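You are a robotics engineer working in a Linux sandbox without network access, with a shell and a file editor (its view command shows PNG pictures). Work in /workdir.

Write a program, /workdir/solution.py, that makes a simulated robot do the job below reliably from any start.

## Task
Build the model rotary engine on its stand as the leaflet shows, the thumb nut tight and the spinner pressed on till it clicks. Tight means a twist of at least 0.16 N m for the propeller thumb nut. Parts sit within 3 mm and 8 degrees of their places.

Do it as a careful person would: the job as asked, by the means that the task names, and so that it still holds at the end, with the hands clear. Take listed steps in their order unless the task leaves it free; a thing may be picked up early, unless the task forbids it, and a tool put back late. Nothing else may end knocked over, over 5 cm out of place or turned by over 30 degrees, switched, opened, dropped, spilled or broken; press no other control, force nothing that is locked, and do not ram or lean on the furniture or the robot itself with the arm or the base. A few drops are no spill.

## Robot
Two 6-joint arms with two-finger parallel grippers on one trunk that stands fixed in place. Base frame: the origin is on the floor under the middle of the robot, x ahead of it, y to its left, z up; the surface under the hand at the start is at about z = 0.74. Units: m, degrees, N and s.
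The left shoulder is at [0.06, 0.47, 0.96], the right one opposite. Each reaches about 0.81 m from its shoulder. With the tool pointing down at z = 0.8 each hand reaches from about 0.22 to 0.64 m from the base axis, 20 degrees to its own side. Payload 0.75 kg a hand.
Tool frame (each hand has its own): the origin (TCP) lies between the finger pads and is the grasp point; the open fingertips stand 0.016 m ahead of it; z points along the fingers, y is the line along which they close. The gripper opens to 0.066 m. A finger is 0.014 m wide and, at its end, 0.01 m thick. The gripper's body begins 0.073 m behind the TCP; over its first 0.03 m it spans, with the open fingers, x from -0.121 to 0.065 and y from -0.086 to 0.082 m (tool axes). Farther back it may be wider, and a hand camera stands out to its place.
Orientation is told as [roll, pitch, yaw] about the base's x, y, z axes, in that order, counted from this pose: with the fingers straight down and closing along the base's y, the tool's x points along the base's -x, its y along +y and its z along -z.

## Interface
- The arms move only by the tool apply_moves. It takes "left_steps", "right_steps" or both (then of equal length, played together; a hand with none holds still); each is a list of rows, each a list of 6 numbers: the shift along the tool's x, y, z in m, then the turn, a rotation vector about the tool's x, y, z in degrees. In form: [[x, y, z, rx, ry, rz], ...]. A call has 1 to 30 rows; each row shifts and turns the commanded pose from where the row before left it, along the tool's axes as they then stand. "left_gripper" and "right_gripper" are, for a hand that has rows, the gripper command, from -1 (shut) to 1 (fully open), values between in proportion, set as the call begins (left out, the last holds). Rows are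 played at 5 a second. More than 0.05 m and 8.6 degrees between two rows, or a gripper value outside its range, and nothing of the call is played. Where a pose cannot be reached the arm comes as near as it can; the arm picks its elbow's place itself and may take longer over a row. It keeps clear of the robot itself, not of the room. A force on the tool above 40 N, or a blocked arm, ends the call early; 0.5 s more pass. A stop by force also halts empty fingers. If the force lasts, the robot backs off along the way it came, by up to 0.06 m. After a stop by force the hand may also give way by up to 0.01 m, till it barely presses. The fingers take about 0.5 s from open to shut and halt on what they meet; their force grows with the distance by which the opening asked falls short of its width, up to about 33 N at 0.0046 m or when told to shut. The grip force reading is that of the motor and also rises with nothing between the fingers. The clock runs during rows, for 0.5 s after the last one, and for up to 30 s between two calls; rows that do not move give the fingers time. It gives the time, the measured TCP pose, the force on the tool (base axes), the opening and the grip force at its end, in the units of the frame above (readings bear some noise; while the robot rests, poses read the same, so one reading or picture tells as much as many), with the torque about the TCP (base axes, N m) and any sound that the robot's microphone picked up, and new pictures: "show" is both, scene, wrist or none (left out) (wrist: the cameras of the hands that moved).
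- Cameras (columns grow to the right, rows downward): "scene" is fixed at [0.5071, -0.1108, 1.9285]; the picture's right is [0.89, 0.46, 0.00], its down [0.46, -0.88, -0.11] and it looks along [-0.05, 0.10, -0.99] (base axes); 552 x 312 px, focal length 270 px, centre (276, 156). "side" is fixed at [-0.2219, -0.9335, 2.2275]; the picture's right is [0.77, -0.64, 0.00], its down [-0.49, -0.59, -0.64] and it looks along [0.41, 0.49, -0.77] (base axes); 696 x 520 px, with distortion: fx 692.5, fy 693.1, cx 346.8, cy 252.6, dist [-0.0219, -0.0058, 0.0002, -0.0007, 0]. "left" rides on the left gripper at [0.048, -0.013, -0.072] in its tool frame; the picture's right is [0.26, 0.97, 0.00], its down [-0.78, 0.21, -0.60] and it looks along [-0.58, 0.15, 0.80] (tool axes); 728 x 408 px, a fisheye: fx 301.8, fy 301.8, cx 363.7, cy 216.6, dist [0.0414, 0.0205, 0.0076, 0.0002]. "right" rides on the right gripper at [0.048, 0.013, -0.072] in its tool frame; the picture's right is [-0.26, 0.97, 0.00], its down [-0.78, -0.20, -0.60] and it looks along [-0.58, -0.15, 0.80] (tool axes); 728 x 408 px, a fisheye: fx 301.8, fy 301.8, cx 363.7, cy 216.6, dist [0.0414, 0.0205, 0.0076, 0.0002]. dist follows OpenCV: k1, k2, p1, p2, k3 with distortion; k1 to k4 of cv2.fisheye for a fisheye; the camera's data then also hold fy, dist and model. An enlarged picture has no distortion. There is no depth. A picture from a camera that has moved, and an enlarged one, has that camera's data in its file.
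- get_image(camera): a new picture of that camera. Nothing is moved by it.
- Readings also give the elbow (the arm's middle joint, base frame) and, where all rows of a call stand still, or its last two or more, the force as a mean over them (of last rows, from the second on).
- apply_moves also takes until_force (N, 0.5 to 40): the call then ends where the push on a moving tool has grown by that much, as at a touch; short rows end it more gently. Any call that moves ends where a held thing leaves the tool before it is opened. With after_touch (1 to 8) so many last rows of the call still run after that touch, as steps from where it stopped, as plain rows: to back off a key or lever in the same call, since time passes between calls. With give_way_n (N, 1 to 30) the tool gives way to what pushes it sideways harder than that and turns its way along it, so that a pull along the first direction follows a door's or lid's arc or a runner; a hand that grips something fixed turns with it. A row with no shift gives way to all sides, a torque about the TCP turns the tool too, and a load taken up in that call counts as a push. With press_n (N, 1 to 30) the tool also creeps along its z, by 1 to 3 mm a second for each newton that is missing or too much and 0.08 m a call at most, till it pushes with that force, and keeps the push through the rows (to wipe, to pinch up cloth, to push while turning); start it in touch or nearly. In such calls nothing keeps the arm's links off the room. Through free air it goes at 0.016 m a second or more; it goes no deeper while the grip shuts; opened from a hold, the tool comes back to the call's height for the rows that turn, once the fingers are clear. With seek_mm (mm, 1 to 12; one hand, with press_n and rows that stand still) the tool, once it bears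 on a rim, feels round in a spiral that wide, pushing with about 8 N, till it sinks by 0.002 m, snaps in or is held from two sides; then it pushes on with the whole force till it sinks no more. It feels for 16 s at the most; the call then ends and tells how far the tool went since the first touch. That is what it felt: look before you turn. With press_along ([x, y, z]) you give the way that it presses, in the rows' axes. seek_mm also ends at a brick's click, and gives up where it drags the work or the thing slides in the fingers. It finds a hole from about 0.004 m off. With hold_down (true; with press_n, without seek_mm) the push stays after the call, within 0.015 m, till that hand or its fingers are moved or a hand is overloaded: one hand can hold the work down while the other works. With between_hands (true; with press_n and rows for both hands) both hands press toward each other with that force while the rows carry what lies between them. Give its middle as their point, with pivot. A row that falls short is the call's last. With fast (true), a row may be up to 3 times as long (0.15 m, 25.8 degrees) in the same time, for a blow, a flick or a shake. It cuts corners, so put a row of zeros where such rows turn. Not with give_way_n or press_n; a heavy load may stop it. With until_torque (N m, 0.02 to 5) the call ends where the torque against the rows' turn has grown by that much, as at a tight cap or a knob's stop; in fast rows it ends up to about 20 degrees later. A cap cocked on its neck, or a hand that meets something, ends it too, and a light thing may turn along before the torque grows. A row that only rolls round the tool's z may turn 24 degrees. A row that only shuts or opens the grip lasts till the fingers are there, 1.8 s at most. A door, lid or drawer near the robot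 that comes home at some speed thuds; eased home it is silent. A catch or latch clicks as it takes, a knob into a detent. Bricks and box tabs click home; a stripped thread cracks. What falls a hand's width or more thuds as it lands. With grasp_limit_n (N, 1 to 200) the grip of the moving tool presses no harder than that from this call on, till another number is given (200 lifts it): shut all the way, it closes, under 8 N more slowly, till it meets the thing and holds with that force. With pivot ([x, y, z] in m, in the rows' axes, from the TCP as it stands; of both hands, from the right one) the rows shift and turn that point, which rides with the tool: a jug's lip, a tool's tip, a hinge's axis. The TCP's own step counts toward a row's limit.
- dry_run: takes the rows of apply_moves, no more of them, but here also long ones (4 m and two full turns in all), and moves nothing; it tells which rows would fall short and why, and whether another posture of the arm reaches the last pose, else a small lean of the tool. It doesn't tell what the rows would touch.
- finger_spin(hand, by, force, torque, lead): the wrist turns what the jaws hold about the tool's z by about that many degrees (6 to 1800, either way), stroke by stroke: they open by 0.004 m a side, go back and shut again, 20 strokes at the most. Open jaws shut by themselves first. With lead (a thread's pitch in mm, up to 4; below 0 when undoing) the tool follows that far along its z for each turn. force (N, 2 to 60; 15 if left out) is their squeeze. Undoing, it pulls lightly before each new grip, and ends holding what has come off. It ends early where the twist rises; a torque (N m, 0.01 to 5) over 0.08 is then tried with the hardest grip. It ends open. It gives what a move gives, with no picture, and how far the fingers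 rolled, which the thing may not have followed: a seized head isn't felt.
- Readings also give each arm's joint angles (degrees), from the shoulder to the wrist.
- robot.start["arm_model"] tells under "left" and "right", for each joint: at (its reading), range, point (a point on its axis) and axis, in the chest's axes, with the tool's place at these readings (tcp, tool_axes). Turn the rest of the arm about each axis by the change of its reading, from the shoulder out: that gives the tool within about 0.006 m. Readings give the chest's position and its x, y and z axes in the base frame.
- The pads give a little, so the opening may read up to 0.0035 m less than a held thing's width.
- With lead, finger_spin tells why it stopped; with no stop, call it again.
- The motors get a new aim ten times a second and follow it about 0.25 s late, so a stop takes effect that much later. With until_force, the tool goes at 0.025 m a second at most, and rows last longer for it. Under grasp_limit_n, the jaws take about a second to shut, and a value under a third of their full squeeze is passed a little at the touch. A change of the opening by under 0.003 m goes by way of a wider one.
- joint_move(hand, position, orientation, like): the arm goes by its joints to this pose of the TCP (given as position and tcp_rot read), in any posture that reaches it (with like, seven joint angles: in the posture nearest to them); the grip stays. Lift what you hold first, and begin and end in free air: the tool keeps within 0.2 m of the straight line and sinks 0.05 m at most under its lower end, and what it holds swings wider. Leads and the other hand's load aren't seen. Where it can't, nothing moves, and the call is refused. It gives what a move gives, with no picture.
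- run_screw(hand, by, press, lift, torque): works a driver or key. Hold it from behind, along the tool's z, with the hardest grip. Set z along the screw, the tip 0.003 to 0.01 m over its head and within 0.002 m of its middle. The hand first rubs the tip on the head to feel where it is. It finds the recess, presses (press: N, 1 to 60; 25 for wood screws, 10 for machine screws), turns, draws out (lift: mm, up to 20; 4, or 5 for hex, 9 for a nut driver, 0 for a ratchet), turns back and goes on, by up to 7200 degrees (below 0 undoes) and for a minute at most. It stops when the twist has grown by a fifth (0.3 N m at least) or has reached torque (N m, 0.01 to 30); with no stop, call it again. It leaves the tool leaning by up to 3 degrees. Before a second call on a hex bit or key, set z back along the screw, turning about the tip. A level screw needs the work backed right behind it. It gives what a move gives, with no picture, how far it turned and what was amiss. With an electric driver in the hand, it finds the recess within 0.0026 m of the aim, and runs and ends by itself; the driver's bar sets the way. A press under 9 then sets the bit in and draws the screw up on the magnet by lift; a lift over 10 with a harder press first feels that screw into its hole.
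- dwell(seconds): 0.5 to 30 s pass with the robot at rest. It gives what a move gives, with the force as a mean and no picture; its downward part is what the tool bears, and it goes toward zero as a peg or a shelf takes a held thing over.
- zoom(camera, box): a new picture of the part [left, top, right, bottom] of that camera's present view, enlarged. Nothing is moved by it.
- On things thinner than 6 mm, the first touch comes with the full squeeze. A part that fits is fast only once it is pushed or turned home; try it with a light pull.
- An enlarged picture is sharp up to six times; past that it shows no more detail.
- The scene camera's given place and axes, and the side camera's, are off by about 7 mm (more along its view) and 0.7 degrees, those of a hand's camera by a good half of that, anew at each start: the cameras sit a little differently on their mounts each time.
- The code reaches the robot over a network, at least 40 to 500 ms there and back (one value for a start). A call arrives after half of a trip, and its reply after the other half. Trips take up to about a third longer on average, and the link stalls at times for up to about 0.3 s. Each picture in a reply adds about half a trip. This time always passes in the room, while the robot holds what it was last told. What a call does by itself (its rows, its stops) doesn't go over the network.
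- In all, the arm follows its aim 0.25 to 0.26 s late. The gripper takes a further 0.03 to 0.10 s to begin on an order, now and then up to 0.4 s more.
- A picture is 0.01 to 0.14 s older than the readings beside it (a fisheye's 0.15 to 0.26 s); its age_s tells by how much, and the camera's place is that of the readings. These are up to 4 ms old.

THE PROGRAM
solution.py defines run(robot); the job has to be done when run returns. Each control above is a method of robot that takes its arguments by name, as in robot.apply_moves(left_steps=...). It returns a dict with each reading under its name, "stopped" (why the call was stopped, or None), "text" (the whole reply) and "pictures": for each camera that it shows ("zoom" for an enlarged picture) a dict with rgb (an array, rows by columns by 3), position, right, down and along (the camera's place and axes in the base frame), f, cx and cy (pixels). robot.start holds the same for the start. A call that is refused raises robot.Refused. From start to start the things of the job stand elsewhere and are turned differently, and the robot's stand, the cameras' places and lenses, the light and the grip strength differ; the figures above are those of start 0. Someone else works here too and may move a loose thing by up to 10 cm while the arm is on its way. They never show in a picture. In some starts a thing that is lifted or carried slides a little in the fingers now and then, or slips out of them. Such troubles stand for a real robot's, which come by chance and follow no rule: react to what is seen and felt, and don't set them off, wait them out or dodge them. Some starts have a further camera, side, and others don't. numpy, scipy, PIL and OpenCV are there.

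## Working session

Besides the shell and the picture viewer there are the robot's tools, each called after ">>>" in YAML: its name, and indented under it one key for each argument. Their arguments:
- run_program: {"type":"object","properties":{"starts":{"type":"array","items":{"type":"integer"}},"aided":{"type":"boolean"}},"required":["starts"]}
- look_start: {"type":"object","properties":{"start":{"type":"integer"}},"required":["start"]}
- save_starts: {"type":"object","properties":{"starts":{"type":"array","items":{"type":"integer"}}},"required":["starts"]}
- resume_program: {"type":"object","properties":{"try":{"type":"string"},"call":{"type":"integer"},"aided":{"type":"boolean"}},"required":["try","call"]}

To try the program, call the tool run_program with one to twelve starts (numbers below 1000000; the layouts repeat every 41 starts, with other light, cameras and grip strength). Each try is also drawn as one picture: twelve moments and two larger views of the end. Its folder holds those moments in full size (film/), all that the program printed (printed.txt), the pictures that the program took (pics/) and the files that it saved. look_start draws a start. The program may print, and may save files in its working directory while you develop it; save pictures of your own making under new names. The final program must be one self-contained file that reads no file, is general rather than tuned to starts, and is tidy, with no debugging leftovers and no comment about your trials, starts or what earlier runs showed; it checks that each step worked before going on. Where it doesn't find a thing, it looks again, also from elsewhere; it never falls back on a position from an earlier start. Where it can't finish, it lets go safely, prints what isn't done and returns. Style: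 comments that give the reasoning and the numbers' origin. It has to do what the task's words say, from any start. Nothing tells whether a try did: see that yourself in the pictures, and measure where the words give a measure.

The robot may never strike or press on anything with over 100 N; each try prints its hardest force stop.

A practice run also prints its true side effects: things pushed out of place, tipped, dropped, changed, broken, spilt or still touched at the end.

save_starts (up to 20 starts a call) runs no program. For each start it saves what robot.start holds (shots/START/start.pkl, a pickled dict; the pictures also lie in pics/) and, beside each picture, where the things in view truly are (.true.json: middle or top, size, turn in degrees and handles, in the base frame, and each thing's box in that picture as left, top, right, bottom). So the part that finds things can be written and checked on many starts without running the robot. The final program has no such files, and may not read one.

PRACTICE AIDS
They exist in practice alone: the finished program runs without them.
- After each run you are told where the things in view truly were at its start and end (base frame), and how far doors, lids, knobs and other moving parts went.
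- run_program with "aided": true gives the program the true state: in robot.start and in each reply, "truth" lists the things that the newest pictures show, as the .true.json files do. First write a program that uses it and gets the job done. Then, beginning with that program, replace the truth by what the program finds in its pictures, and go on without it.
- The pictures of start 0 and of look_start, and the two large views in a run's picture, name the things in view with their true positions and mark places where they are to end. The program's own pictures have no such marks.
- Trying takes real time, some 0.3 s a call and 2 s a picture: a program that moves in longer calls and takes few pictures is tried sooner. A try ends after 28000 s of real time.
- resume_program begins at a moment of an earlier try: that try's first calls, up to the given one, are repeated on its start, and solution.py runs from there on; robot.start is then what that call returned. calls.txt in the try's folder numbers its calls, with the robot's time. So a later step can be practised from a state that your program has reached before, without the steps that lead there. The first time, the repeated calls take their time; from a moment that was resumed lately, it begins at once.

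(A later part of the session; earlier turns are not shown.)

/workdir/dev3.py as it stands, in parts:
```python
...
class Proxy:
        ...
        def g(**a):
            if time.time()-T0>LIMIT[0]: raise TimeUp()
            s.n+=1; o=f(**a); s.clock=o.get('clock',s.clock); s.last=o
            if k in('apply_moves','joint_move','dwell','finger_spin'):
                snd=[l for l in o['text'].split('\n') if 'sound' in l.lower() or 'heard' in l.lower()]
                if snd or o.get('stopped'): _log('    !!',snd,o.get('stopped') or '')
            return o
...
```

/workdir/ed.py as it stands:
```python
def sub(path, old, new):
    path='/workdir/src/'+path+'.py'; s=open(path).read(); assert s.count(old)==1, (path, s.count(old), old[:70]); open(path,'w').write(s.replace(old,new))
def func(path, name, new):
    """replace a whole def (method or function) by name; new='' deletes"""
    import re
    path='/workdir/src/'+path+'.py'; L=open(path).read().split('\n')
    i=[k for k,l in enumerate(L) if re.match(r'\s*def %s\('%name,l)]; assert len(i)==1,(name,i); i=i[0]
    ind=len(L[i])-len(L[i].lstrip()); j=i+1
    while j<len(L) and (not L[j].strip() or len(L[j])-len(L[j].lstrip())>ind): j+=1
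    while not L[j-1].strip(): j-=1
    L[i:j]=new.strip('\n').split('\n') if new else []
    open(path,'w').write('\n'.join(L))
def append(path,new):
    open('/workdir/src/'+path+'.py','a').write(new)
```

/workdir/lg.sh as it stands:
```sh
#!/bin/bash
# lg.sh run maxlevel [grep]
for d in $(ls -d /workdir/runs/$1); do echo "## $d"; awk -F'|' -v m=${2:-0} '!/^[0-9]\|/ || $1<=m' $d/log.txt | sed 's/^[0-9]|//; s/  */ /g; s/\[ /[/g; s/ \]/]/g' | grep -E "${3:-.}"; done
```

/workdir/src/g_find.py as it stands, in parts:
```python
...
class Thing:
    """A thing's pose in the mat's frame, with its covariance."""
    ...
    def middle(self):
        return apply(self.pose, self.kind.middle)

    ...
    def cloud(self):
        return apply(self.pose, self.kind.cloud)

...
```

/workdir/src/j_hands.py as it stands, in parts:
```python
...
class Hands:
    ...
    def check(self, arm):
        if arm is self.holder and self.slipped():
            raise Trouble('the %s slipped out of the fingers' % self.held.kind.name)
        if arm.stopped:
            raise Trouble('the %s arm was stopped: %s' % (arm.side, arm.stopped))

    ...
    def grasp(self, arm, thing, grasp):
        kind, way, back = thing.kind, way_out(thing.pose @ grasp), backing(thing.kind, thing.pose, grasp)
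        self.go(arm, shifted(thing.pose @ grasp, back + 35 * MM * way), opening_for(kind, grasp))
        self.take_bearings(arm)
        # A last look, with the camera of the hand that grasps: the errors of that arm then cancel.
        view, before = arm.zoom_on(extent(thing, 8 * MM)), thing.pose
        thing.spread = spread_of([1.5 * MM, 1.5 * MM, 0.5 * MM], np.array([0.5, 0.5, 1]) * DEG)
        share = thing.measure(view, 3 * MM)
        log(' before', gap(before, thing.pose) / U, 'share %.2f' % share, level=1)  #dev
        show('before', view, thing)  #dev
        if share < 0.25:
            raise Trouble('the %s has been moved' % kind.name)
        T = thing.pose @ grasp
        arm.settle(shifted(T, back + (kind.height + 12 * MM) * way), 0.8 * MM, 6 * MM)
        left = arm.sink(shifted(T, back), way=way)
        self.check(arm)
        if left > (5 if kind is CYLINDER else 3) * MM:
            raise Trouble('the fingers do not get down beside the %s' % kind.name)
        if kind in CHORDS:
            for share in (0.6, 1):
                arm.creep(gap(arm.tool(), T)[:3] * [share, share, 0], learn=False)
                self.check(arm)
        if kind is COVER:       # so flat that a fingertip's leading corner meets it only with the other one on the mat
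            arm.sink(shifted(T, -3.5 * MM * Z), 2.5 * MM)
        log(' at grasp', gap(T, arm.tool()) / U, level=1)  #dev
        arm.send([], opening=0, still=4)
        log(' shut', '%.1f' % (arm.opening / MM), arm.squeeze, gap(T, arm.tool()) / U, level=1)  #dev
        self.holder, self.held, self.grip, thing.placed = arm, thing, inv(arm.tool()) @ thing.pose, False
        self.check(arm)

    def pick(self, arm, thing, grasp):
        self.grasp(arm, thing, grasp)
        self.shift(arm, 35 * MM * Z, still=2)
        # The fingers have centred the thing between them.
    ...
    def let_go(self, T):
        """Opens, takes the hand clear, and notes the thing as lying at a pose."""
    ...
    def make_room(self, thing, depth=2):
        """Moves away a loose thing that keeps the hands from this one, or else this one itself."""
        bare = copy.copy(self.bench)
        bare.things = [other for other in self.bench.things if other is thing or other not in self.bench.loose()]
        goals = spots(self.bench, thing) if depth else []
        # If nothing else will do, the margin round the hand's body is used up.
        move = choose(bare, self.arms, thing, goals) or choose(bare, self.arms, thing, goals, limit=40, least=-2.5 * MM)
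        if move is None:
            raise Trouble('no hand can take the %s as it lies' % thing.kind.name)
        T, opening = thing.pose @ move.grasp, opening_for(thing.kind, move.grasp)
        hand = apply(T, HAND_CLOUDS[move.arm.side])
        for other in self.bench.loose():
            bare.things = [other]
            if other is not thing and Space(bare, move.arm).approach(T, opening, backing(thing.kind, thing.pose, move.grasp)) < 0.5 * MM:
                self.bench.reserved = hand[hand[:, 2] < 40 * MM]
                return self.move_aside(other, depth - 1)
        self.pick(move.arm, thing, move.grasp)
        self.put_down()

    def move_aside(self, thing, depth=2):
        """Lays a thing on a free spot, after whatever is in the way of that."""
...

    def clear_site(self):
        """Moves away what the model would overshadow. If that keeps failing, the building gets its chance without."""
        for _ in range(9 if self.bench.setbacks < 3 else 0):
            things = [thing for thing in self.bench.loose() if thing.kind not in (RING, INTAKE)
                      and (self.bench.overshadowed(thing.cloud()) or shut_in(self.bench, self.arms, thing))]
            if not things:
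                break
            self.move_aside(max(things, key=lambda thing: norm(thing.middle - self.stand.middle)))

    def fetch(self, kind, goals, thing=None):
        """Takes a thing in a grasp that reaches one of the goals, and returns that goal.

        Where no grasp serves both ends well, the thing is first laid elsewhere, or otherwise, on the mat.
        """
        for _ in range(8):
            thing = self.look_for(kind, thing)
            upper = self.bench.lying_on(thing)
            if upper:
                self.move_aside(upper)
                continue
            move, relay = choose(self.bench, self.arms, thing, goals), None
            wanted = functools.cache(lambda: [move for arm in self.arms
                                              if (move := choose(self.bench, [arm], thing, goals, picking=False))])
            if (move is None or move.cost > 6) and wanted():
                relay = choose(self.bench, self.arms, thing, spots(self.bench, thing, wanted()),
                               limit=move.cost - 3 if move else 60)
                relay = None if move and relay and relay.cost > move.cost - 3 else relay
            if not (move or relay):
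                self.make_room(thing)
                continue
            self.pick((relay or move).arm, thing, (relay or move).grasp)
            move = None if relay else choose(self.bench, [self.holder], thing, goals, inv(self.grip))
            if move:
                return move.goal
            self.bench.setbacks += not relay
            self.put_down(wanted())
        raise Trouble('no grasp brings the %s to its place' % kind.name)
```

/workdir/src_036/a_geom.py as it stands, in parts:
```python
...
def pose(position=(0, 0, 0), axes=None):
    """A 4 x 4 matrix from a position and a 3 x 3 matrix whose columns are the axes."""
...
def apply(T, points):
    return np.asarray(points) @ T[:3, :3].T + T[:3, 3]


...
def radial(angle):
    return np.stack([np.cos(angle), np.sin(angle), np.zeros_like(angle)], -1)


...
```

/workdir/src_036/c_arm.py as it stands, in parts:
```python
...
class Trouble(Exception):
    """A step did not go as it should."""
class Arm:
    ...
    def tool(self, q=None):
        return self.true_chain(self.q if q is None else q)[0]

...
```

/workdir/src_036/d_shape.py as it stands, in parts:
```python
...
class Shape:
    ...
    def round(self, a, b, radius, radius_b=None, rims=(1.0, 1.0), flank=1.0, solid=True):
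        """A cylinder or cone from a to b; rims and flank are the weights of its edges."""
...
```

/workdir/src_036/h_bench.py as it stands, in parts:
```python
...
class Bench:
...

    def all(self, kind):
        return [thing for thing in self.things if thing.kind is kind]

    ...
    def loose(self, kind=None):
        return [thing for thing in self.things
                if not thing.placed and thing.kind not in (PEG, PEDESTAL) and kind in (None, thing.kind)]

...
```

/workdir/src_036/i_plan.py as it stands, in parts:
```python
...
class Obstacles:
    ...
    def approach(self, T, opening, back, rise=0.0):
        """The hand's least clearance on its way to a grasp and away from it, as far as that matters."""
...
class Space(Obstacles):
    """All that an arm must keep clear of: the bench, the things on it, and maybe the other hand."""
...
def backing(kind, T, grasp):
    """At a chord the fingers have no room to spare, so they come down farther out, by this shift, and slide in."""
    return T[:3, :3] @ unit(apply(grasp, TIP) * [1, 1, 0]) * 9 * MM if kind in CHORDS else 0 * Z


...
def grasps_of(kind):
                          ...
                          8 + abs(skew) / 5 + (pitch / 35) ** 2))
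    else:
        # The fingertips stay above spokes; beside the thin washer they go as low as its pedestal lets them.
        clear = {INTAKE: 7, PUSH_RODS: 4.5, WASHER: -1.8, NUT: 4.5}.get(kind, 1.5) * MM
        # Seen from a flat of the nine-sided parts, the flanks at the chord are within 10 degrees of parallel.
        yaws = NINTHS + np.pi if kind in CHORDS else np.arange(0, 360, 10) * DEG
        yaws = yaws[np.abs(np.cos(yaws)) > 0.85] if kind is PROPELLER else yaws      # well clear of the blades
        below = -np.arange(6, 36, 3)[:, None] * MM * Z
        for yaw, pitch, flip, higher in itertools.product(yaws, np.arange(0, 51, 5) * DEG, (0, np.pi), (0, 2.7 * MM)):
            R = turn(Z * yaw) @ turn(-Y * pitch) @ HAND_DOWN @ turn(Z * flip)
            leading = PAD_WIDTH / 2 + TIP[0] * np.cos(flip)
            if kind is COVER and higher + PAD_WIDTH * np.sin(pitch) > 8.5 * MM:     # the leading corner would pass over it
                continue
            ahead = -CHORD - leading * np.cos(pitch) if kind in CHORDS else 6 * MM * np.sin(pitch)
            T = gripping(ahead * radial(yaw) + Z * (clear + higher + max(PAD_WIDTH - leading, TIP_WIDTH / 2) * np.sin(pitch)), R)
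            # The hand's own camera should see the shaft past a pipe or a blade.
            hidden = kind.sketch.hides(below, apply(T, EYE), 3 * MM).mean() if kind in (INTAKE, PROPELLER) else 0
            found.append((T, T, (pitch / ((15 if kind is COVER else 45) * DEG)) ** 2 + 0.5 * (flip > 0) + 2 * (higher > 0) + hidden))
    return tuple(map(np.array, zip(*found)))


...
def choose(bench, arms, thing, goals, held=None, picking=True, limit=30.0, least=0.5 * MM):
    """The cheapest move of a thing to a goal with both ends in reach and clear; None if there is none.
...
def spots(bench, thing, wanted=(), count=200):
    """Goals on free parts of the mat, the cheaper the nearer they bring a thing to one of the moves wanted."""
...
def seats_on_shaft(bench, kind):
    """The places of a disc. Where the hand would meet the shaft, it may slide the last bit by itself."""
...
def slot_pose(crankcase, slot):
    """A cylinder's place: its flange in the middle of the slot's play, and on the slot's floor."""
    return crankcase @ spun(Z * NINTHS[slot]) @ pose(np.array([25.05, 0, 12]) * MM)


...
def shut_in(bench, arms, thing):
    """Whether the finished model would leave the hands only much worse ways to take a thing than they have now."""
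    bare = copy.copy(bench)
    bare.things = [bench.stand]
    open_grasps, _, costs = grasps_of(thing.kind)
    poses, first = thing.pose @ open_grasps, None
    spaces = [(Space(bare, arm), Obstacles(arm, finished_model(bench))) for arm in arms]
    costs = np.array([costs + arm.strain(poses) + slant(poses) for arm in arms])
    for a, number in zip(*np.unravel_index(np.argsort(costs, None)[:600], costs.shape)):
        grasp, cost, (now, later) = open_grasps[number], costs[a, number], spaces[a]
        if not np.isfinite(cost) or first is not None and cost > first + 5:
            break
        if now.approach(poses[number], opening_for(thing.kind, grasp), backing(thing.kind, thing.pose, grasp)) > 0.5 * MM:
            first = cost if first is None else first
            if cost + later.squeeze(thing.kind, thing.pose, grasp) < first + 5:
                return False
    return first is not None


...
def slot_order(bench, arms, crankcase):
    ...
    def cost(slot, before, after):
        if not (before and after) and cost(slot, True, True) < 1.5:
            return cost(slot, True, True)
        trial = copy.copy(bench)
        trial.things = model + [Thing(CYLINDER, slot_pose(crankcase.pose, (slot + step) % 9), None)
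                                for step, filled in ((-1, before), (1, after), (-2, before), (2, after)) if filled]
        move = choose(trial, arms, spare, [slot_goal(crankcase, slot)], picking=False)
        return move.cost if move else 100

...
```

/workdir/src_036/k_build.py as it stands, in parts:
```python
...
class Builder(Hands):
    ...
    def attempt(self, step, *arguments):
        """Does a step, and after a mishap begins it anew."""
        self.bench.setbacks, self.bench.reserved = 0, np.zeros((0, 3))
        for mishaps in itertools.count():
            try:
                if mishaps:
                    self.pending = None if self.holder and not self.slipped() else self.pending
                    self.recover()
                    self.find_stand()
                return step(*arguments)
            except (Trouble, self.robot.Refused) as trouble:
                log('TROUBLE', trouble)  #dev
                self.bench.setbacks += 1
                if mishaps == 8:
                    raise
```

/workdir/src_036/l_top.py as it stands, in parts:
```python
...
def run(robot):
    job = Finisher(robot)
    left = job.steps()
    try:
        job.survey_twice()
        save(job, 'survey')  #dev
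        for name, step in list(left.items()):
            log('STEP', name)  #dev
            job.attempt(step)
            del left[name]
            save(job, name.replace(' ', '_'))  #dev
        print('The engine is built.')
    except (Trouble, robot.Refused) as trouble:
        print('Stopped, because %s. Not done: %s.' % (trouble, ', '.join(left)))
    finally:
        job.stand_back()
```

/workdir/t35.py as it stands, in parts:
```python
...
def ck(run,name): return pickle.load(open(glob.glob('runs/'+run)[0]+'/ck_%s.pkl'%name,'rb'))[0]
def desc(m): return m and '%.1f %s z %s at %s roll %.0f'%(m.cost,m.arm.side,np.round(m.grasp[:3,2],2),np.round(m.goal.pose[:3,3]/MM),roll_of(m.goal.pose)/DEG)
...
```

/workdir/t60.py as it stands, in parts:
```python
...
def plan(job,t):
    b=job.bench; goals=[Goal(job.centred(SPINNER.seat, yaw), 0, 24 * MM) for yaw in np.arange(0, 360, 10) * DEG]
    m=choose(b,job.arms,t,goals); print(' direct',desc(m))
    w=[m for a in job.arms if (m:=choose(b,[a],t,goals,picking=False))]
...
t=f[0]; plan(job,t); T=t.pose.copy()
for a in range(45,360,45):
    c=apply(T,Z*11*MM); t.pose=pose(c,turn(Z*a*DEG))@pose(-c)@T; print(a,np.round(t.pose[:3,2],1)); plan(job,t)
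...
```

```bash
cd /workdir && python3 - <<'E'
from ed import *
sub('i_plan',"""        for yaw, pitch, flip, higher in itertools.product(yaws, np.arange(0, 51, 5) * DEG, (0, np.pi), (0, 2.7 * MM)):
""","""        pitches = np.arange(0, 101 if kind is SPINNER else 51, 5) * DEG     # the flattest are for a spinner that lies on its side
        for yaw, pitch, flip, higher in itertools.product(yaws, pitches, (0, np.pi), (0, 2.7 * MM)):
""")
sub('i_plan',"""            found.append((T, T, (pitch / ((15 if kind is COVER else 45) * DEG)) ** 2 + 0.5 * (flip > 0) + 2 * (higher > 0) + hidden))
""","""            found.append((T, T, (pitch / ((15 if kind is COVER else 45) * DEG)) ** 2 + 5 * (pitch > 51 * DEG)
                          + 0.5 * (flip > 0) + 2 * (higher > 0) + hidden))
""")
E
sed -i 's/idx\[:5\]/idx[:1]/; $d' t60.py; timeout 300 python3 t60.py
```

```text
311 [(array([ 417.2, -349.8,    3.3]), array([ 0.97,  0.12, -0.19]), np.float64(0.68), np.float64(0.68))] 4.8s
   before 0.44625477807270525 [-0.22  0.08 -0.11 -0.06 -0.08 -1.32]
 direct 8.7 right z [ 0.91  0.   -0.42] at [505. 120. 144.] roll 0
 relay None None
45 [ 0.6  0.8 -0.2]
 direct 8.8 right z [ 0.91  0.   -0.42] at [505. 120. 144.] roll 0
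 relay None None
90 [-0.1  1.  -0.2]
 direct 8.5 right z [ 0.87  0.   -0.5 ] at [505. 120. 144.] roll 0
 relay None None
135 [-0.8  0.6 -0.2]
 direct 8.8 right z [ 0.87  0.   -0.5 ] at [505. 120. 144.] roll 0
 relay None None
180 [-1.  -0.1 -0.2]
 direct 10.8 right z [ 0.97  0.17 -0.17] at [505. 120. 144.] roll 0
 relay None None
225 [-0.6 -0.8 -0.2]
 direct 9.5 right z [ 0.91  0.   -0.42] at [505. 120. 144.] roll 0
 relay None None
270 [ 0.1 -1.  -0.2]
 direct 6.8 right z [ 0.77  0.   -0.64] at [505. 120. 144.] roll 0
 relay None None
315 [ 0.8 -0.6 -0.2]
 direct 6.8 right z [ 0.77  0.   -0.64] at [505. 120. 144.] roll 0
 relay None None
```

```bash
cd /workdir && ./lg.sh '036*599' 1 'push rod|STEP push' | head -24; ./lg.sh '036*589' 1 'cover|shut|at grasp|TROUBLE' | sed -n '/STEP crankcase cover/,$p' | head -50; cat t42.py | head -30
```

```text
## /workdir/runs/036_start599
42|68 push rod ring [677.3 -250.52 -0.04] yaw 50 tilt 0 merit 0.87
1443|1975 STEP push rod ring
1454|1994 inspect push rod ring [677.14 -250.79 0.32] z [0. -0. 1.] merit 0.87
1454|1994 choose push rod ring right cost 14.9 z [0.47 -0.17 -0.87] tip [3. -1. 7.] at [615. -105. 0.] roll 0 2
1474|2019 choose push rod ring right cost 14.2 z [0.46 -0.16 -0.87] tip [2. -1. 8.] at [615. -105. 0.] roll 0 1
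1497|2046 inspect push rod ring [616.22 -104.1 -0.26] z [-0. -0. 1.] merit 0.83
1497|2046 choose push rod ring right cost 14.6 z [0.49 -0.09 -0.87] tip [3. -1. 7.] at [615. -105. 0.] roll 0 2
1516|2071 choose push rod ring right cost 13.9 z [0.49 -0.09 -0.87] tip [3. -1. 7.] at [615. -105. 0.] roll 0 1
1539|2096 inspect push rod ring [614.34 -104.79 0.34] z [-0. -0. 1.] merit 0.89
1539|2096 choose push rod ring right cost 14.6 z [0.49 -0.09 -0.87] tip [3. -1. 7.] at [615. -105. 0.] roll 0 2
1560|2122 choose push rod ring right cost 13.9 z [0.49 -0.08 -0.87] tip [3. -1. 7.] at [615. -105. 0.] roll 0 1
1589|2152 inspect push rod ring [615.28 -104.06 0.36] z [0. -0. 1.] merit 0.83
1589|2152 choose push rod ring right cost 14.6 z [0.49 -0.09 -0.87] tip [3. -1. 7.] at [615. -105. 0.] roll 0 2
1607|2176 choose push rod ring right cost 14.0 z [0.52 -0.09 -0.85] tip [4. -1. 5.] at [615. -105. 0.] roll 0 1
1629|2200 inspect push rod ring [614.63 -104.99 0.12] z [0. -0. 1.] merit 0.89
1629|2200 choose push rod ring right cost 14.6 z [0.49 -0.09 -0.87] tip [3. -1. 7.] at [615. -105. 0.] roll 0 2
1646|2222 choose push rod ring right cost 13.9 z [0.49 -0.08 -0.87] tip [3. -1. 7.] at [615. -105. 0.] roll 0 1
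1675|2251 inspect push rod ring [615.59 -104.03 -0.01] z [0. -0. 1.] merit 0.76
1675|2251 choose push rod ring right cost 14.6 z [0.49 -0.09 -0.87] tip [3. -1. 7.] at [615. -105. 0.] roll 0 2
1696|2274 choose push rod ring right cost 14.0 z [0.52 -0.1 -0.85] tip [4. -1. 8.] at [615. -105. 0.] roll 0 1
1717|2296 inspect push rod ring [615.07 -104.43 0.62] z [-0. -0. 1.] merit 0.85
1717|2296 choose push rod ring right cost 14.6 z [0.49 -0.09 -0.87] tip [3. -1. 7.] at [615. -105. 0.] roll 0 2
1737|2322 choose push rod ring right cost 14.0 z [0.52 -0.09 -0.85] tip [3. -1. 8.] at [615. -105. 0.] roll 0 1
1347|2015 STEP crankcase cover
1358|2036 inspect crankcase cover [379.34 -364.62 0.01] z [0. -0. 1.] merit 0.86
1358|2036 choose crankcase cover right cost 7.2 z [0.54 0.2 -0.82] tip [-11. -4. 4.] at [545. 20. 74.] roll 0 3
1373|2059 at grasp [1.11 0.08 -2.84 0.49 0.04 0.35]
1374|2061 shut 58.1 22.1 [2.53 0.77 -2.87 0.52 -0.04 -0.04]
1377|2064 choose crankcase cover right cost 6.4 z [0.67 0.23 -0.7] tip [-22. -8. 0.] at [545. 20. 78.] roll 0 2
1410|2123 TROUBLE the crankcase cover slipped out of the fingers
1459|2196 inspect crankcase cover [619.46 93.45 0.02] z [0. -0. 1.] merit 0.93
1459|2196 choose crankcase cover left cost 26.8 z [-0.1 -0.56 -0.82] tip [2. 12. 4.] at [555. 175. 0.] roll 0 8
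1482|2232 TROUBLE the fingers do not get down beside the crankcase cover
1507|2266 inspect crankcase cover [619.35 93.44 -0.01] z [0. -0. 1.] merit 0.93
1507|2266 choose crankcase cover left cost 27.5 z [-0.1 -0.56 -0.82] tip [2. 12. 4.] at [555. 175. 0.] roll 0 11
1527|2299 TROUBLE the fingers do not get down beside the crankcase cover
1554|2336 inspect crankcase cover [619.58 92.92 -0.45] z [0. -0. 1.] merit 0.93
1554|2336 choose crankcase cover left cost 25.7 z [-0.1 -0.56 -0.82] tip [2. 12. 4.] at [555. 175. 0.] roll 0 6
1572|2366 TROUBLE the fingers do not get down beside the crankcase cover
1597|2400 inspect crankcase cover [619.61 92.9 -0.5] z [0. -0. 1.] merit 0.93
1597|2400 choose crankcase cover left cost 25.2 z [-0.1 -0.56 -0.82] tip [2. 12. 4.] at [555. 175. 0.] roll 0 5
1616|2429 TROUBLE the fingers do not get down beside the crankcase cover
1647|2470 inspect crankcase cover [619.84 92.83 -0.5] z [-0. -0. 1.] merit 0.94
1647|2470 choose crankcase cover left cost 19.3 z [-0.1 -0.56 -0.82] tip [2. 12. 4.] at [555. 175. 0.] roll 0 11
1664|2497 TROUBLE the fingers do not get down beside the crankcase cover
1692|2535 inspect crankcase cover [619.83 92.98 -0.28] z [0. -0. 1.] merit 0.94
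1692|2535 choose crankcase cover left cost 15.0 z [-0.1 -0.56 -0.82] tip [2. 12. 4.] at [547. 17. 74.] roll 0 3
1692|2535 TROUBLE there is no free way down for the left hand
1717|2574 inspect crankcase cover [619.68 93.03 -0.19] z [-0. 0. 1.] merit 0.93
1717|2574 choose crankcase cover left cost 20.3 z [-0.1 -0.56 -0.82] tip [2. 12. 4.] at [547. 17. 74.] roll 0 10
1717|2574 TROUBLE there is no free way down for the left hand
1746|2617 inspect crankcase cover [619.7 93.11 -0.1] z [-0. -0. 1.] merit 0.94
1746|2617 choose crankcase cover left cost 16.5 z [-0.1 -0.56 -0.82] tip [2. 12. 4.] at [546. 18. 74.] roll 0 7
1746|2617 TROUBLE there is no free way down for the left hand
1746|2617 Stopped, because there is no free way down for the left hand. Not done: crankcase cover, push rod ring, propeller boss, propeller, washer, thumb nut, spinner.
import glob,re,sys,numpy as np
for kind,nxt in (('crankcase cover','push'),('crankcase','cylinder 1')):
  print('=====',kind)
  for d in sorted(glob.glob('runs/036_start*')):
    try: L=open(d+'/log.txt').read().split('\n')
    except: continue
    on=False; out=[]
    for l in L:
        if re.search(r'STEP %s$'%kind,l): on=True
        elif 'STEP' in l: on=False
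        if not on: continue
        m=re.match(r'\d\|(\d+)\|(\d+) +(.*)',l)
        if not m: continue
        t=int(m[2]); s=m[3]; n=[float(x) for x in re.findall(r'-?\d+\.?\d*',s)]
        if s.startswith('choose'): pitch=np.degrees(np.arccos(min(1,-n[3]))); name=s.split(' cost')[0]
        if s.startswith('shut'): t0=t; out.append('\n    %s p%.0f %.1f %.0fN:'%(name[7:12],pitch,n[0],n[1]))
        if s.startswith('grip') and out and 'opening' in s:
            tip=n[-3:]; x=' %ds %.1f(%.1f,z%.1f)'%(t-t0,n[-4],np.hypot(*tip[:2]),tip[2])
            if out[-1].startswith('\n') or abs(n[-4]-last)>0.15: out.append(x)
            last=n[-4]
        if 'slipped' in s: out.append(' SLIP %ds'%(t-t0))
    if out: print(d[5:8],d[-3:],''.join(o for o in out).replace('\n    ','',1))
```

```bash
cd /workdir && sed -i "s#runs/036_start\*#runs/03[346]_start*#" t42.py && python3 t42.py | cut -c1-150 | head -70; cat > t62.py <<'E'
from t33 import *
from t35 import ck,desc
job=ck('036*599','crankcase_cover'); b=job.bench
print(np.round(b.middle/MM),[(t.kind.name[:9],*np.round(t.middle[:2]/MM).astype(int).tolist()) for t in b.things if not t.placed])
t=b.loose(PUSH_RODS)[0]; goals=seats_on_shaft(b,t.kind)
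w=[m for a in job.arms if (m:=choose(b,[a],t,goals,picking=False))]; print(' wanted',[desc(m) for m in w])
S=spots(b,t,w); print(len(S),sorted({(int(g.pose[0,3]/MM),int(g.pose[1,3]/MM),round(g.cost),bool(g.then)) for g in S}))
import copy
bare=copy.copy(b); bare.things=[x for x in b.things if x is t or x not in b.loose()]
r=choose(bare,job.arms,t,spots(bare,t,w),limit=60); print(desc(r),r.goal.then and r.goal.then.arm.side)
E
python3 t62.py
```

```text
===== crankcase cover
033 493 crank p35 63.7 33N: 2s 63.7(7.7,z2.1) SLIP 8s
    crank p30 63.5 33N: 3s 63.5(8.6,z1.6)
033 494 prope p0 32.6 33N: 5s 32.6(0.5,z1.2)
    crank p24 63.8 34N: 4s 63.8(8.8,z2.3) 45s 63.5(8.3,z1.1)
033 497 prope p0 32.8 30N: 4s 33.0(0.2,z5.7)
    crank p30 60.7 31N: 3s 60.7(17.5,z2.1) 86s 60.4(17.9,z2.6)
033 503 crank p0 64.9 24N: 3s 64.9(7.5,z0.5)
    crank p11 64.9 24N: 2s 64.8(7.5,z0.9)
033 509 crank p30 63.7 33N: 2s 63.7(8.7,z1.7) 43s 63.5(8.9,z1.7)
033 514 crank p30 64.1 23N: 4s 64.1(7.2,z2.3)
033 531 prope p0 32.7 33N: 5s 32.7(0.2,z2.7)
    crank p30 60.7 33N: 4s 60.7(17.6,z2.4) 57s 60.5(17.7,z2.4) 67s 59.5(20.4,z0.4)
034 533 crank p30 64.3 33N: 7s 64.3(7.3,z1.6)
034 537 crank p24 64.3 32N: 3s 64.3(7.3,z1.1)
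034 540 crank p45 0.0 16N: SLIP 0s
    crank p30 0.1 16N: SLIP 0s
    crank p30 64.0 23N: 3s 64.0(8.3,z1.7) SLIP 7s
    crank p35 0.0 18N: SLIP 0s
    crank p30 63.9 23N: 5s 63.4(9.3,z1.5) SLIP 9s
034 545 crank p20 64.8 30N: 4s 64.8(5.9,z1.3)
034 547 crank p30 60.8 32N: 3s 60.6(17.0,z1.6) 50s 60.3(17.7,z1.9)
034 552 crank p11 64.5 31N: 7s 64.5(7.0,z0.4)
034 554 crank p40 0.2 25N: SLIP 0s
    crank p30 61.1 32N: 7s 61.1(15.4,z1.9) 63s 60.8(16.0,z0.9)
034 563 crank p20 64.4 24N: 3s 64.4(7.3,z1.9) SLIP 8s
    crank p24 64.8 26N: SLIP 3s
    crank p24 64.5 26N: 3s 64.5(7.5,z1.5) 31s 61.1(15.4,z1.2)
036 582 crank p0 62.7 33N: 5s 62.7(13.8,z0.0)
    crank p11 62.7 33N: 9s 62.7(12.2,z0.5)
036 584 crank p0 62.2 33N: SLIP 3s
    crank p0 62.8 33N: 3s 62.8(12.8,z-0.1)
    crank p11 59.2 33N: 3s 59.2(20.8,z0.9) 31s 59.0(20.8,z0.9) 102s 58.7(22.6,z0.4) 111s 58.4(24.2,z-0.2)
036 589 crank p24 58.1 22N: 3s 58.1(22.9,z0.1) SLIP 62s
036 595 crank p24 61.4 25N: 3s 61.5(16.0,z1.7)
    crank p20 62.6 25N: 4s 62.6(13.3,z0.8)
036 599 crank p20 62.7 31N: 5s 62.7(12.1,z1.2)
036 602 crank p0 62.4 32N: 3s 62.4(14.7,z1.1)
    crank p11 62.8 32N: 6s 62.8(11.9,z0.5)
036 611 crank p30 62.0 23N: 3s 62.2(13.2,z1.4) 75s 62.0(13.4,z1.5)
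===== crankcase
033 492 crank p30 62.7 20N: 5s 62.7(12.6,z4.0)
033 493 crank p30 62.5 33N: 4s 62.5(12.8,z2.1) 30s 62.7(12.9,z2.1)
033 494 crank p30 62.5 33N: 3s 62.5(11.9,z7.1)
033 496 crank p50 62.4 24N: 3s 62.4(11.7,z4.7)
033 497 crank p30 62.8 31N: 8s 62.8(12.8,z1.6)
033 503 crank p30 62.4 24N: 5s 62.4(13.1,z11.2)
033 506 crank p30 62.9 25N: 4s 62.9(14.3,z2.0)
033 509 crank p30 62.3 33N: 3s 62.3(12.7,z2.3)
033 514 crank p30 62.5 22N: 3s 62.5(14.2,z1.6)
033 531 crank p30 62.6 33N: 3s 62.6(16.9,z1.6) 59s 62.4(16.8,z1.6) 87s 62.3(17.5,z0.8)
034 533 crank p30 62.5 33N: 3s 62.5(11.4,z3.6)
034 537 crank p50 62.6 32N: 2s 62.6(12.4,z3.3)
034 540 crank p30 62.5 23N: 3s 62.5(13.0,z5.2)
034 545 crank p50 62.6 34N: 3s 62.6(11.2,z9.3)
034 547 crank p30 62.4 33N: 6s 62.4(11.7,z3.3)
034 552 crank p24 62.4 34N: 2s 62.4(12.8,z3.7)
034 554 crank p30 62.6 32N: 4s 62.6(12.2,z4.3)
034 563 crank p30 62.7 26N: 8s 62.7(12.1,z1.5) 44s 63.0(12.1,z1.6)
036 582 crank p50 62.3 34N: 3s 62.3(10.2,z6.2)
036 584 crank p35 62.5 33N: 5s 62.5(10.3,z3.3)
036 589 crank p40 62.6 22N: 3s 62.6(11.4,z5.8) 54s 62.5(11.5,z6.0)
036 595 crank p30 62.7 26N: 3s 62.9(15.3,z2.4) 64s 62.4(14.3,z1.4)
036 599 crank p40 62.2 31N: 2s 62.2(12.5,z5.3)
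    crank p50 62.6 31N: 2s 62.6(10.2,z5.8)
    crank p24 62.6 31N: 3s 62.6(12.3,z5.2)
036 602 crank p24 62.4 32N: 3s 62.4(13.8,z2.8)
    crank p24 62.4 32N: 8s 62.4(13.7,z2.4) 33s 62.6(13.7,z2.3)
036 611 crank p30 62.7 23N: 7s 62.7(13.7,z1.8) SLIP 11s
    crank p40 62.6 23N: 3s 62.6(11.6,z5.5)
[530. 120.   0.] [('propeller', 402, 120), ('push rod ', 677, -251), ('propeller', 440, -101), ('thumb nut', 447, -292), ('washer', 482, -234), ('peg', 618, 445), ('peg', 545, -60), ('peg', 480, -155), ('peg', 650, 295), ('peg', 615, -210), ('spinner', 515, 315)]
 wanted ['0.2 left z [ 0.17 -0.3  -0.94] at [565. 121.  84.] roll -0']
200 [(394, 315, 2, True), (394, 335, 2, True), (394, 335, 3, True), (394, 355, 2, True), (394, 375, 2, True), (394, 395, 2, True), (414, 315, 3, True), (414, 335, 2, True), (414, 335, 3, True), (414, 375, 2, True), (414, 395, 2, True), (414, 415, 2, True), (414, 455, 2, True), (434, 335, 3, True), (434, 395, 2, True), (434, 415, 2, True), (434, 455, 2, True), (454, 415, 2, True), (454, 435, 2, True), (454, 455, 2, True), (474, 435, 2, True), (474, 455, 2, True), (474, 475, 2, True), (494, 435, 2, True), (494, 455, 2, True), (494, 475, 2, True), (514, 455, 2, True), (514, 475, 2, True), (574, -224, 15, False), (574, 295, 3, True), (594, -264, 15, False), (594, -124, 14, False), (594, 295, 2, True), (594, 295, 3, True), (594, 315, 2, True), (594, 315, 3, True), (594, 335, 3, True), (614, -264, 15, False), (614, -104, 14, False), (614, -64, 14, False), (614, -44, 14, False), (614, 315, 3, True), (614, 335, 2, True), (614, 335, 3, True), (634, -264, 15, False), (634, -104, 14, False), (634, -84, 14, False), (634, -64, 14, False), (634, -44, 14, False), (634, 335, 3, True), (654, -264, 15, False), (654, -244, 15, False), (654, -104, 14, False), (654, -84, 14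, False), (674, -264, 15, False), (674, -244, 15, False), (674, -224, 15, False), (674, -104, 14, False)]
1.8 right z [ 0.4  -0.14 -0.91] at [415. -25.   0.] roll 0 left
```

```bash
cd /workdir && python3 - <<'E'
from ed import *
sub('i_plan',"""            if kind is COVER and higher + PAD_WIDTH * np.sin(pitch) > 8.5 * MM:     # the leading corner would pass over it
                continue
""","""            corner = (higher + PAD_WIDTH * np.sin(pitch)) * (kind is COVER)
            if corner > 8.5 * MM:       # the leading corner would pass over the cover's rim
                continue
""")
sub('i_plan',"""            found.append((T, T, (pitch / ((15 if kind is COVER else 45) * DEG)) ** 2 + 5 * (pitch > 51 * DEG)
                          + 0.5 * (flip > 0) + 2 * (higher > 0) + hidden))
""","""            last_resort = pitch > 51 * DEG or corner > 7.5 * MM
            found.append((T, T, (pitch / ((15 if kind is COVER else 45) * DEG)) ** 2 + 8 * last_resort
                          + 0.5 * (flip > 0) + 2 * (higher > 0) + hidden))
""")
sub('j_hands',"""        self.holder, self.held, self.grip, thing.placed = arm, thing, inv(arm.tool()) @ thing.pose, False
        self.check(arm)
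""","""        self.holder, self.held, self.grip, thing.placed = arm, thing, inv(arm.tool()) @ thing.pose, False
        self.check(arm)
        if kind in CHORDS and arm.opening < 60 * MM:        # squeezed out to where its flanks slant by 20 degrees, it would drop
            self.let_go(thing.pose)
            raise Trouble('the fingers have only the edge of the %s' % kind.name)
""")
sub('h_bench',"""    def all(self, kind):
""","""    def only(self, things):
        \"\"\"The same bench with just these things on it, to try out a plan.\"\"\"
        trial = copy.copy(self)
        trial.things = things
        return trial

    def cleared(self, but):
        return self.only([thing for thing in self.things if thing is but or thing not in self.loose()])

    def all(self, kind):
""")
sub('i_plan',"""    bare = copy.copy(bench)
    bare.things = [bench.stand]
""","")
sub('i_plan',"spaces = [(Space(bare, arm),","spaces = [(Space(bench.only([bench.stand]), arm),")
sub('i_plan',"""        trial = copy.copy(bench)
        trial.things = model + [Thing(CYLINDER, slot_pose(crankcase.pose, (slot + step) % 9), None)
                                for step, filled in ((-1, before), (1, after), (-2, before), (2, after)) if filled]
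""","""        trial = bench.only(model + [Thing(CYLINDER, slot_pose(crankcase.pose, (slot + step) % 9), None)
                                    for step, filled in ((-1, before), (1, after), (-2, before), (2, after)) if filled])
""")
sub('j_hands',"""        bare = copy.copy(self.bench)
        bare.things = [other for other in self.bench.things if other is thing or other not in self.bench.loose()]
        goals = spots(self.bench, thing) if depth else []
""","""        bare, goals = self.bench.cleared(thing), spots(self.bench, thing) if depth else []
""")
sub('j_hands',"""            bare.things = [other]
            if other is not thing and Space(bare, move.arm).approach(T, opening, backing(thing.kind, thing.pose, move.grasp)) < 0.5 * MM:
""","""            space = Space(self.bench.only([other]), move.arm)
            if other is not thing and space.approach(T, opening, backing(thing.kind, thing.pose, move.grasp)) < 0.5 * MM:
""")
sub('j_hands',"""    def clear_site(self):
""","""    def free_spot(self, thing, wanted):
        \"\"\"Clears a spot where one hand can leave a thing for the other. Says whether anything had to be moved.\"\"\"
        def in_the_way(goal):
            taken = cKDTree(apply(goal.seat, thing.kind.cloud[::3])[:, :2])
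            return [other for other in self.bench.loose() if other is not thing and taken.query(other.cloud()[::3, :2])[0].min() < 22 * MM]

        bare = self.bench.cleared(thing)
        goals = [goal for goal in spots(bare, thing, wanted) if goal.then]
        for goal in goals:
            goal.cost += 4 * len(in_the_way(goal))
        move = choose(bare, self.arms, thing, goals, limit=40)
        others = in_the_way(move.goal) if move else []
        for other in others:
            # Reserved a little wider than the thing itself, so that the hands have room as well.
            self.bench.reserved = (apply(move.goal.seat, thing.kind.cloud)[:, None] + 15 * MM * radial(np.arange(4) * 90 * DEG)).reshape(-1, 3)
            self.move_aside(other)
        self.bench.reserved = np.zeros((0, 3))
        return bool(others)

    def clear_site(self):
""")
sub('j_hands',"""            if not (move or relay):
                self.make_room(thing)
                continue
""","""            if not (move or relay):
                self.make_room(thing)
                continue
            if not (move or relay.goal.then or kind is CYLINDER) and self.free_spot(thing, wanted()):
                continue
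""")
sub('k_build',"""                log('TROUBLE', trouble)  #dev
                self.bench.setbacks += 1
                if mishaps == 8:
                    raise
""","""                log('TROUBLE', trouble)  #dev
                self.bench.setbacks += 1
                if mishaps == 8:
                    raise
                print('  Beginning this step anew, because %s.' % trouble)
""")
sub('l_top',"""            log('STEP', name)  #dev
""","""            print('Step: %s' % name)
""")
E
cat > t63.py <<'E'
from t33 import *
from t35 import ck,desc
import types
job=ck('036*599','crankcase_cover'); b=job.bench
t=b.loose(PUSH_RODS)[0]; goals=seats_on_shaft(b,t.kind)
def aside(other,depth=2):
    m=choose(b,job.arms,other,spots(b,other)); print('  aside',other.kind.name,desc(m)); other.pose=m.goal.seat
job.move_aside=aside
for _ in range(3):
    m=choose(b,job.arms,t,goals); print('direct',desc(m))
    if m: break
    w=[m for a in job.arms if (m:=choose(b,[a],t,goals,picking=False))]
    r=choose(b,job.arms,t,spots(b,t,w),limit=60); print(' relay',desc(r),r and r.goal.then and r.goal.then.arm.side)
    t0=time.time()
    if not r.goal.then and job.free_spot(t,w): print('%.0fs'%(time.time()-t0)); continue
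    t.pose=r.goal.seat
for run,name in (('036*589','cylinder_9'),('036*584','cylinder_9')):
  job=ck(run,name); b=job.bench; t=b.loose(COVER)[0]; goals=seats_on_shaft(b,t.kind)
  for _ in range(3):
    m=choose(b,job.arms,t,goals); print('direct',desc(m))
    if m and m.cost<6: break
    w=[m for a in job.arms if (m:=choose(b,[a],t,goals,picking=False))]
    r=choose(b,job.arms,t,spots(b,t,w),limit=m.cost-3 if m else 60); print(' relay',desc(r),r and r.goal.then and r.goal.then.arm.side)
    if not r or m and r.cost>m.cost-3: break
    t.pose=r.goal.seat
E
python3 t63.py & (sed -i 's/idx\[:1\]/idx[:1]/; s/range(45,360,45)/range(90,360,90)/' t60.py; python3 t60.py > o2.txt); wait; cat o2.txt
```

```text
direct None
 relay 14.9 right z [ 0.47 -0.17 -0.87] at [ 615. -105.    0.] roll 0 None
  aside propeller 1.2 left z [ 0.  0. -1.] at [375. 175.   0.] roll 0
9s
direct None
 relay 1.9 right z [ 0.37 -0.21 -0.91] at [395.  35.   0.] roll 0 left
direct 0.3 left z [-0.34 -0.06 -0.94] at [565. 121.  84.] roll 0
direct 15.2 right z [ 0.54  0.2  -0.82] at [545.  20.  74.] roll 0
 relay None None
direct None
 relay None None
311 [(array([ 417.2, -349.8,    3.3]), array([ 0.97,  0.12, -0.19]), np.float64(0.68), np.float64(0.68))] 4.2s
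   before 0.44625477807270525 [-0.22  0.08 -0.11 -0.06 -0.08 -1.32]
 direct 11.7 right z [ 0.91  0.   -0.42] at [505. 120. 144.] roll 0
 relay None None
90 [-0.1  1.  -0.2]
 direct 11.5 right z [ 0.87  0.   -0.5 ] at [505. 120. 144.] roll 0
 relay None None
180 [-1.  -0.1 -0.2]
 direct 13.8 right z [ 0.97  0.17 -0.17] at [505. 120. 144.] roll 0
 relay None None
270 [ 0.1 -1.  -0.2]
 direct 6.8 right z [ 0.77  0.   -0.64] at [505. 120. 144.] roll 0
 relay None None
```

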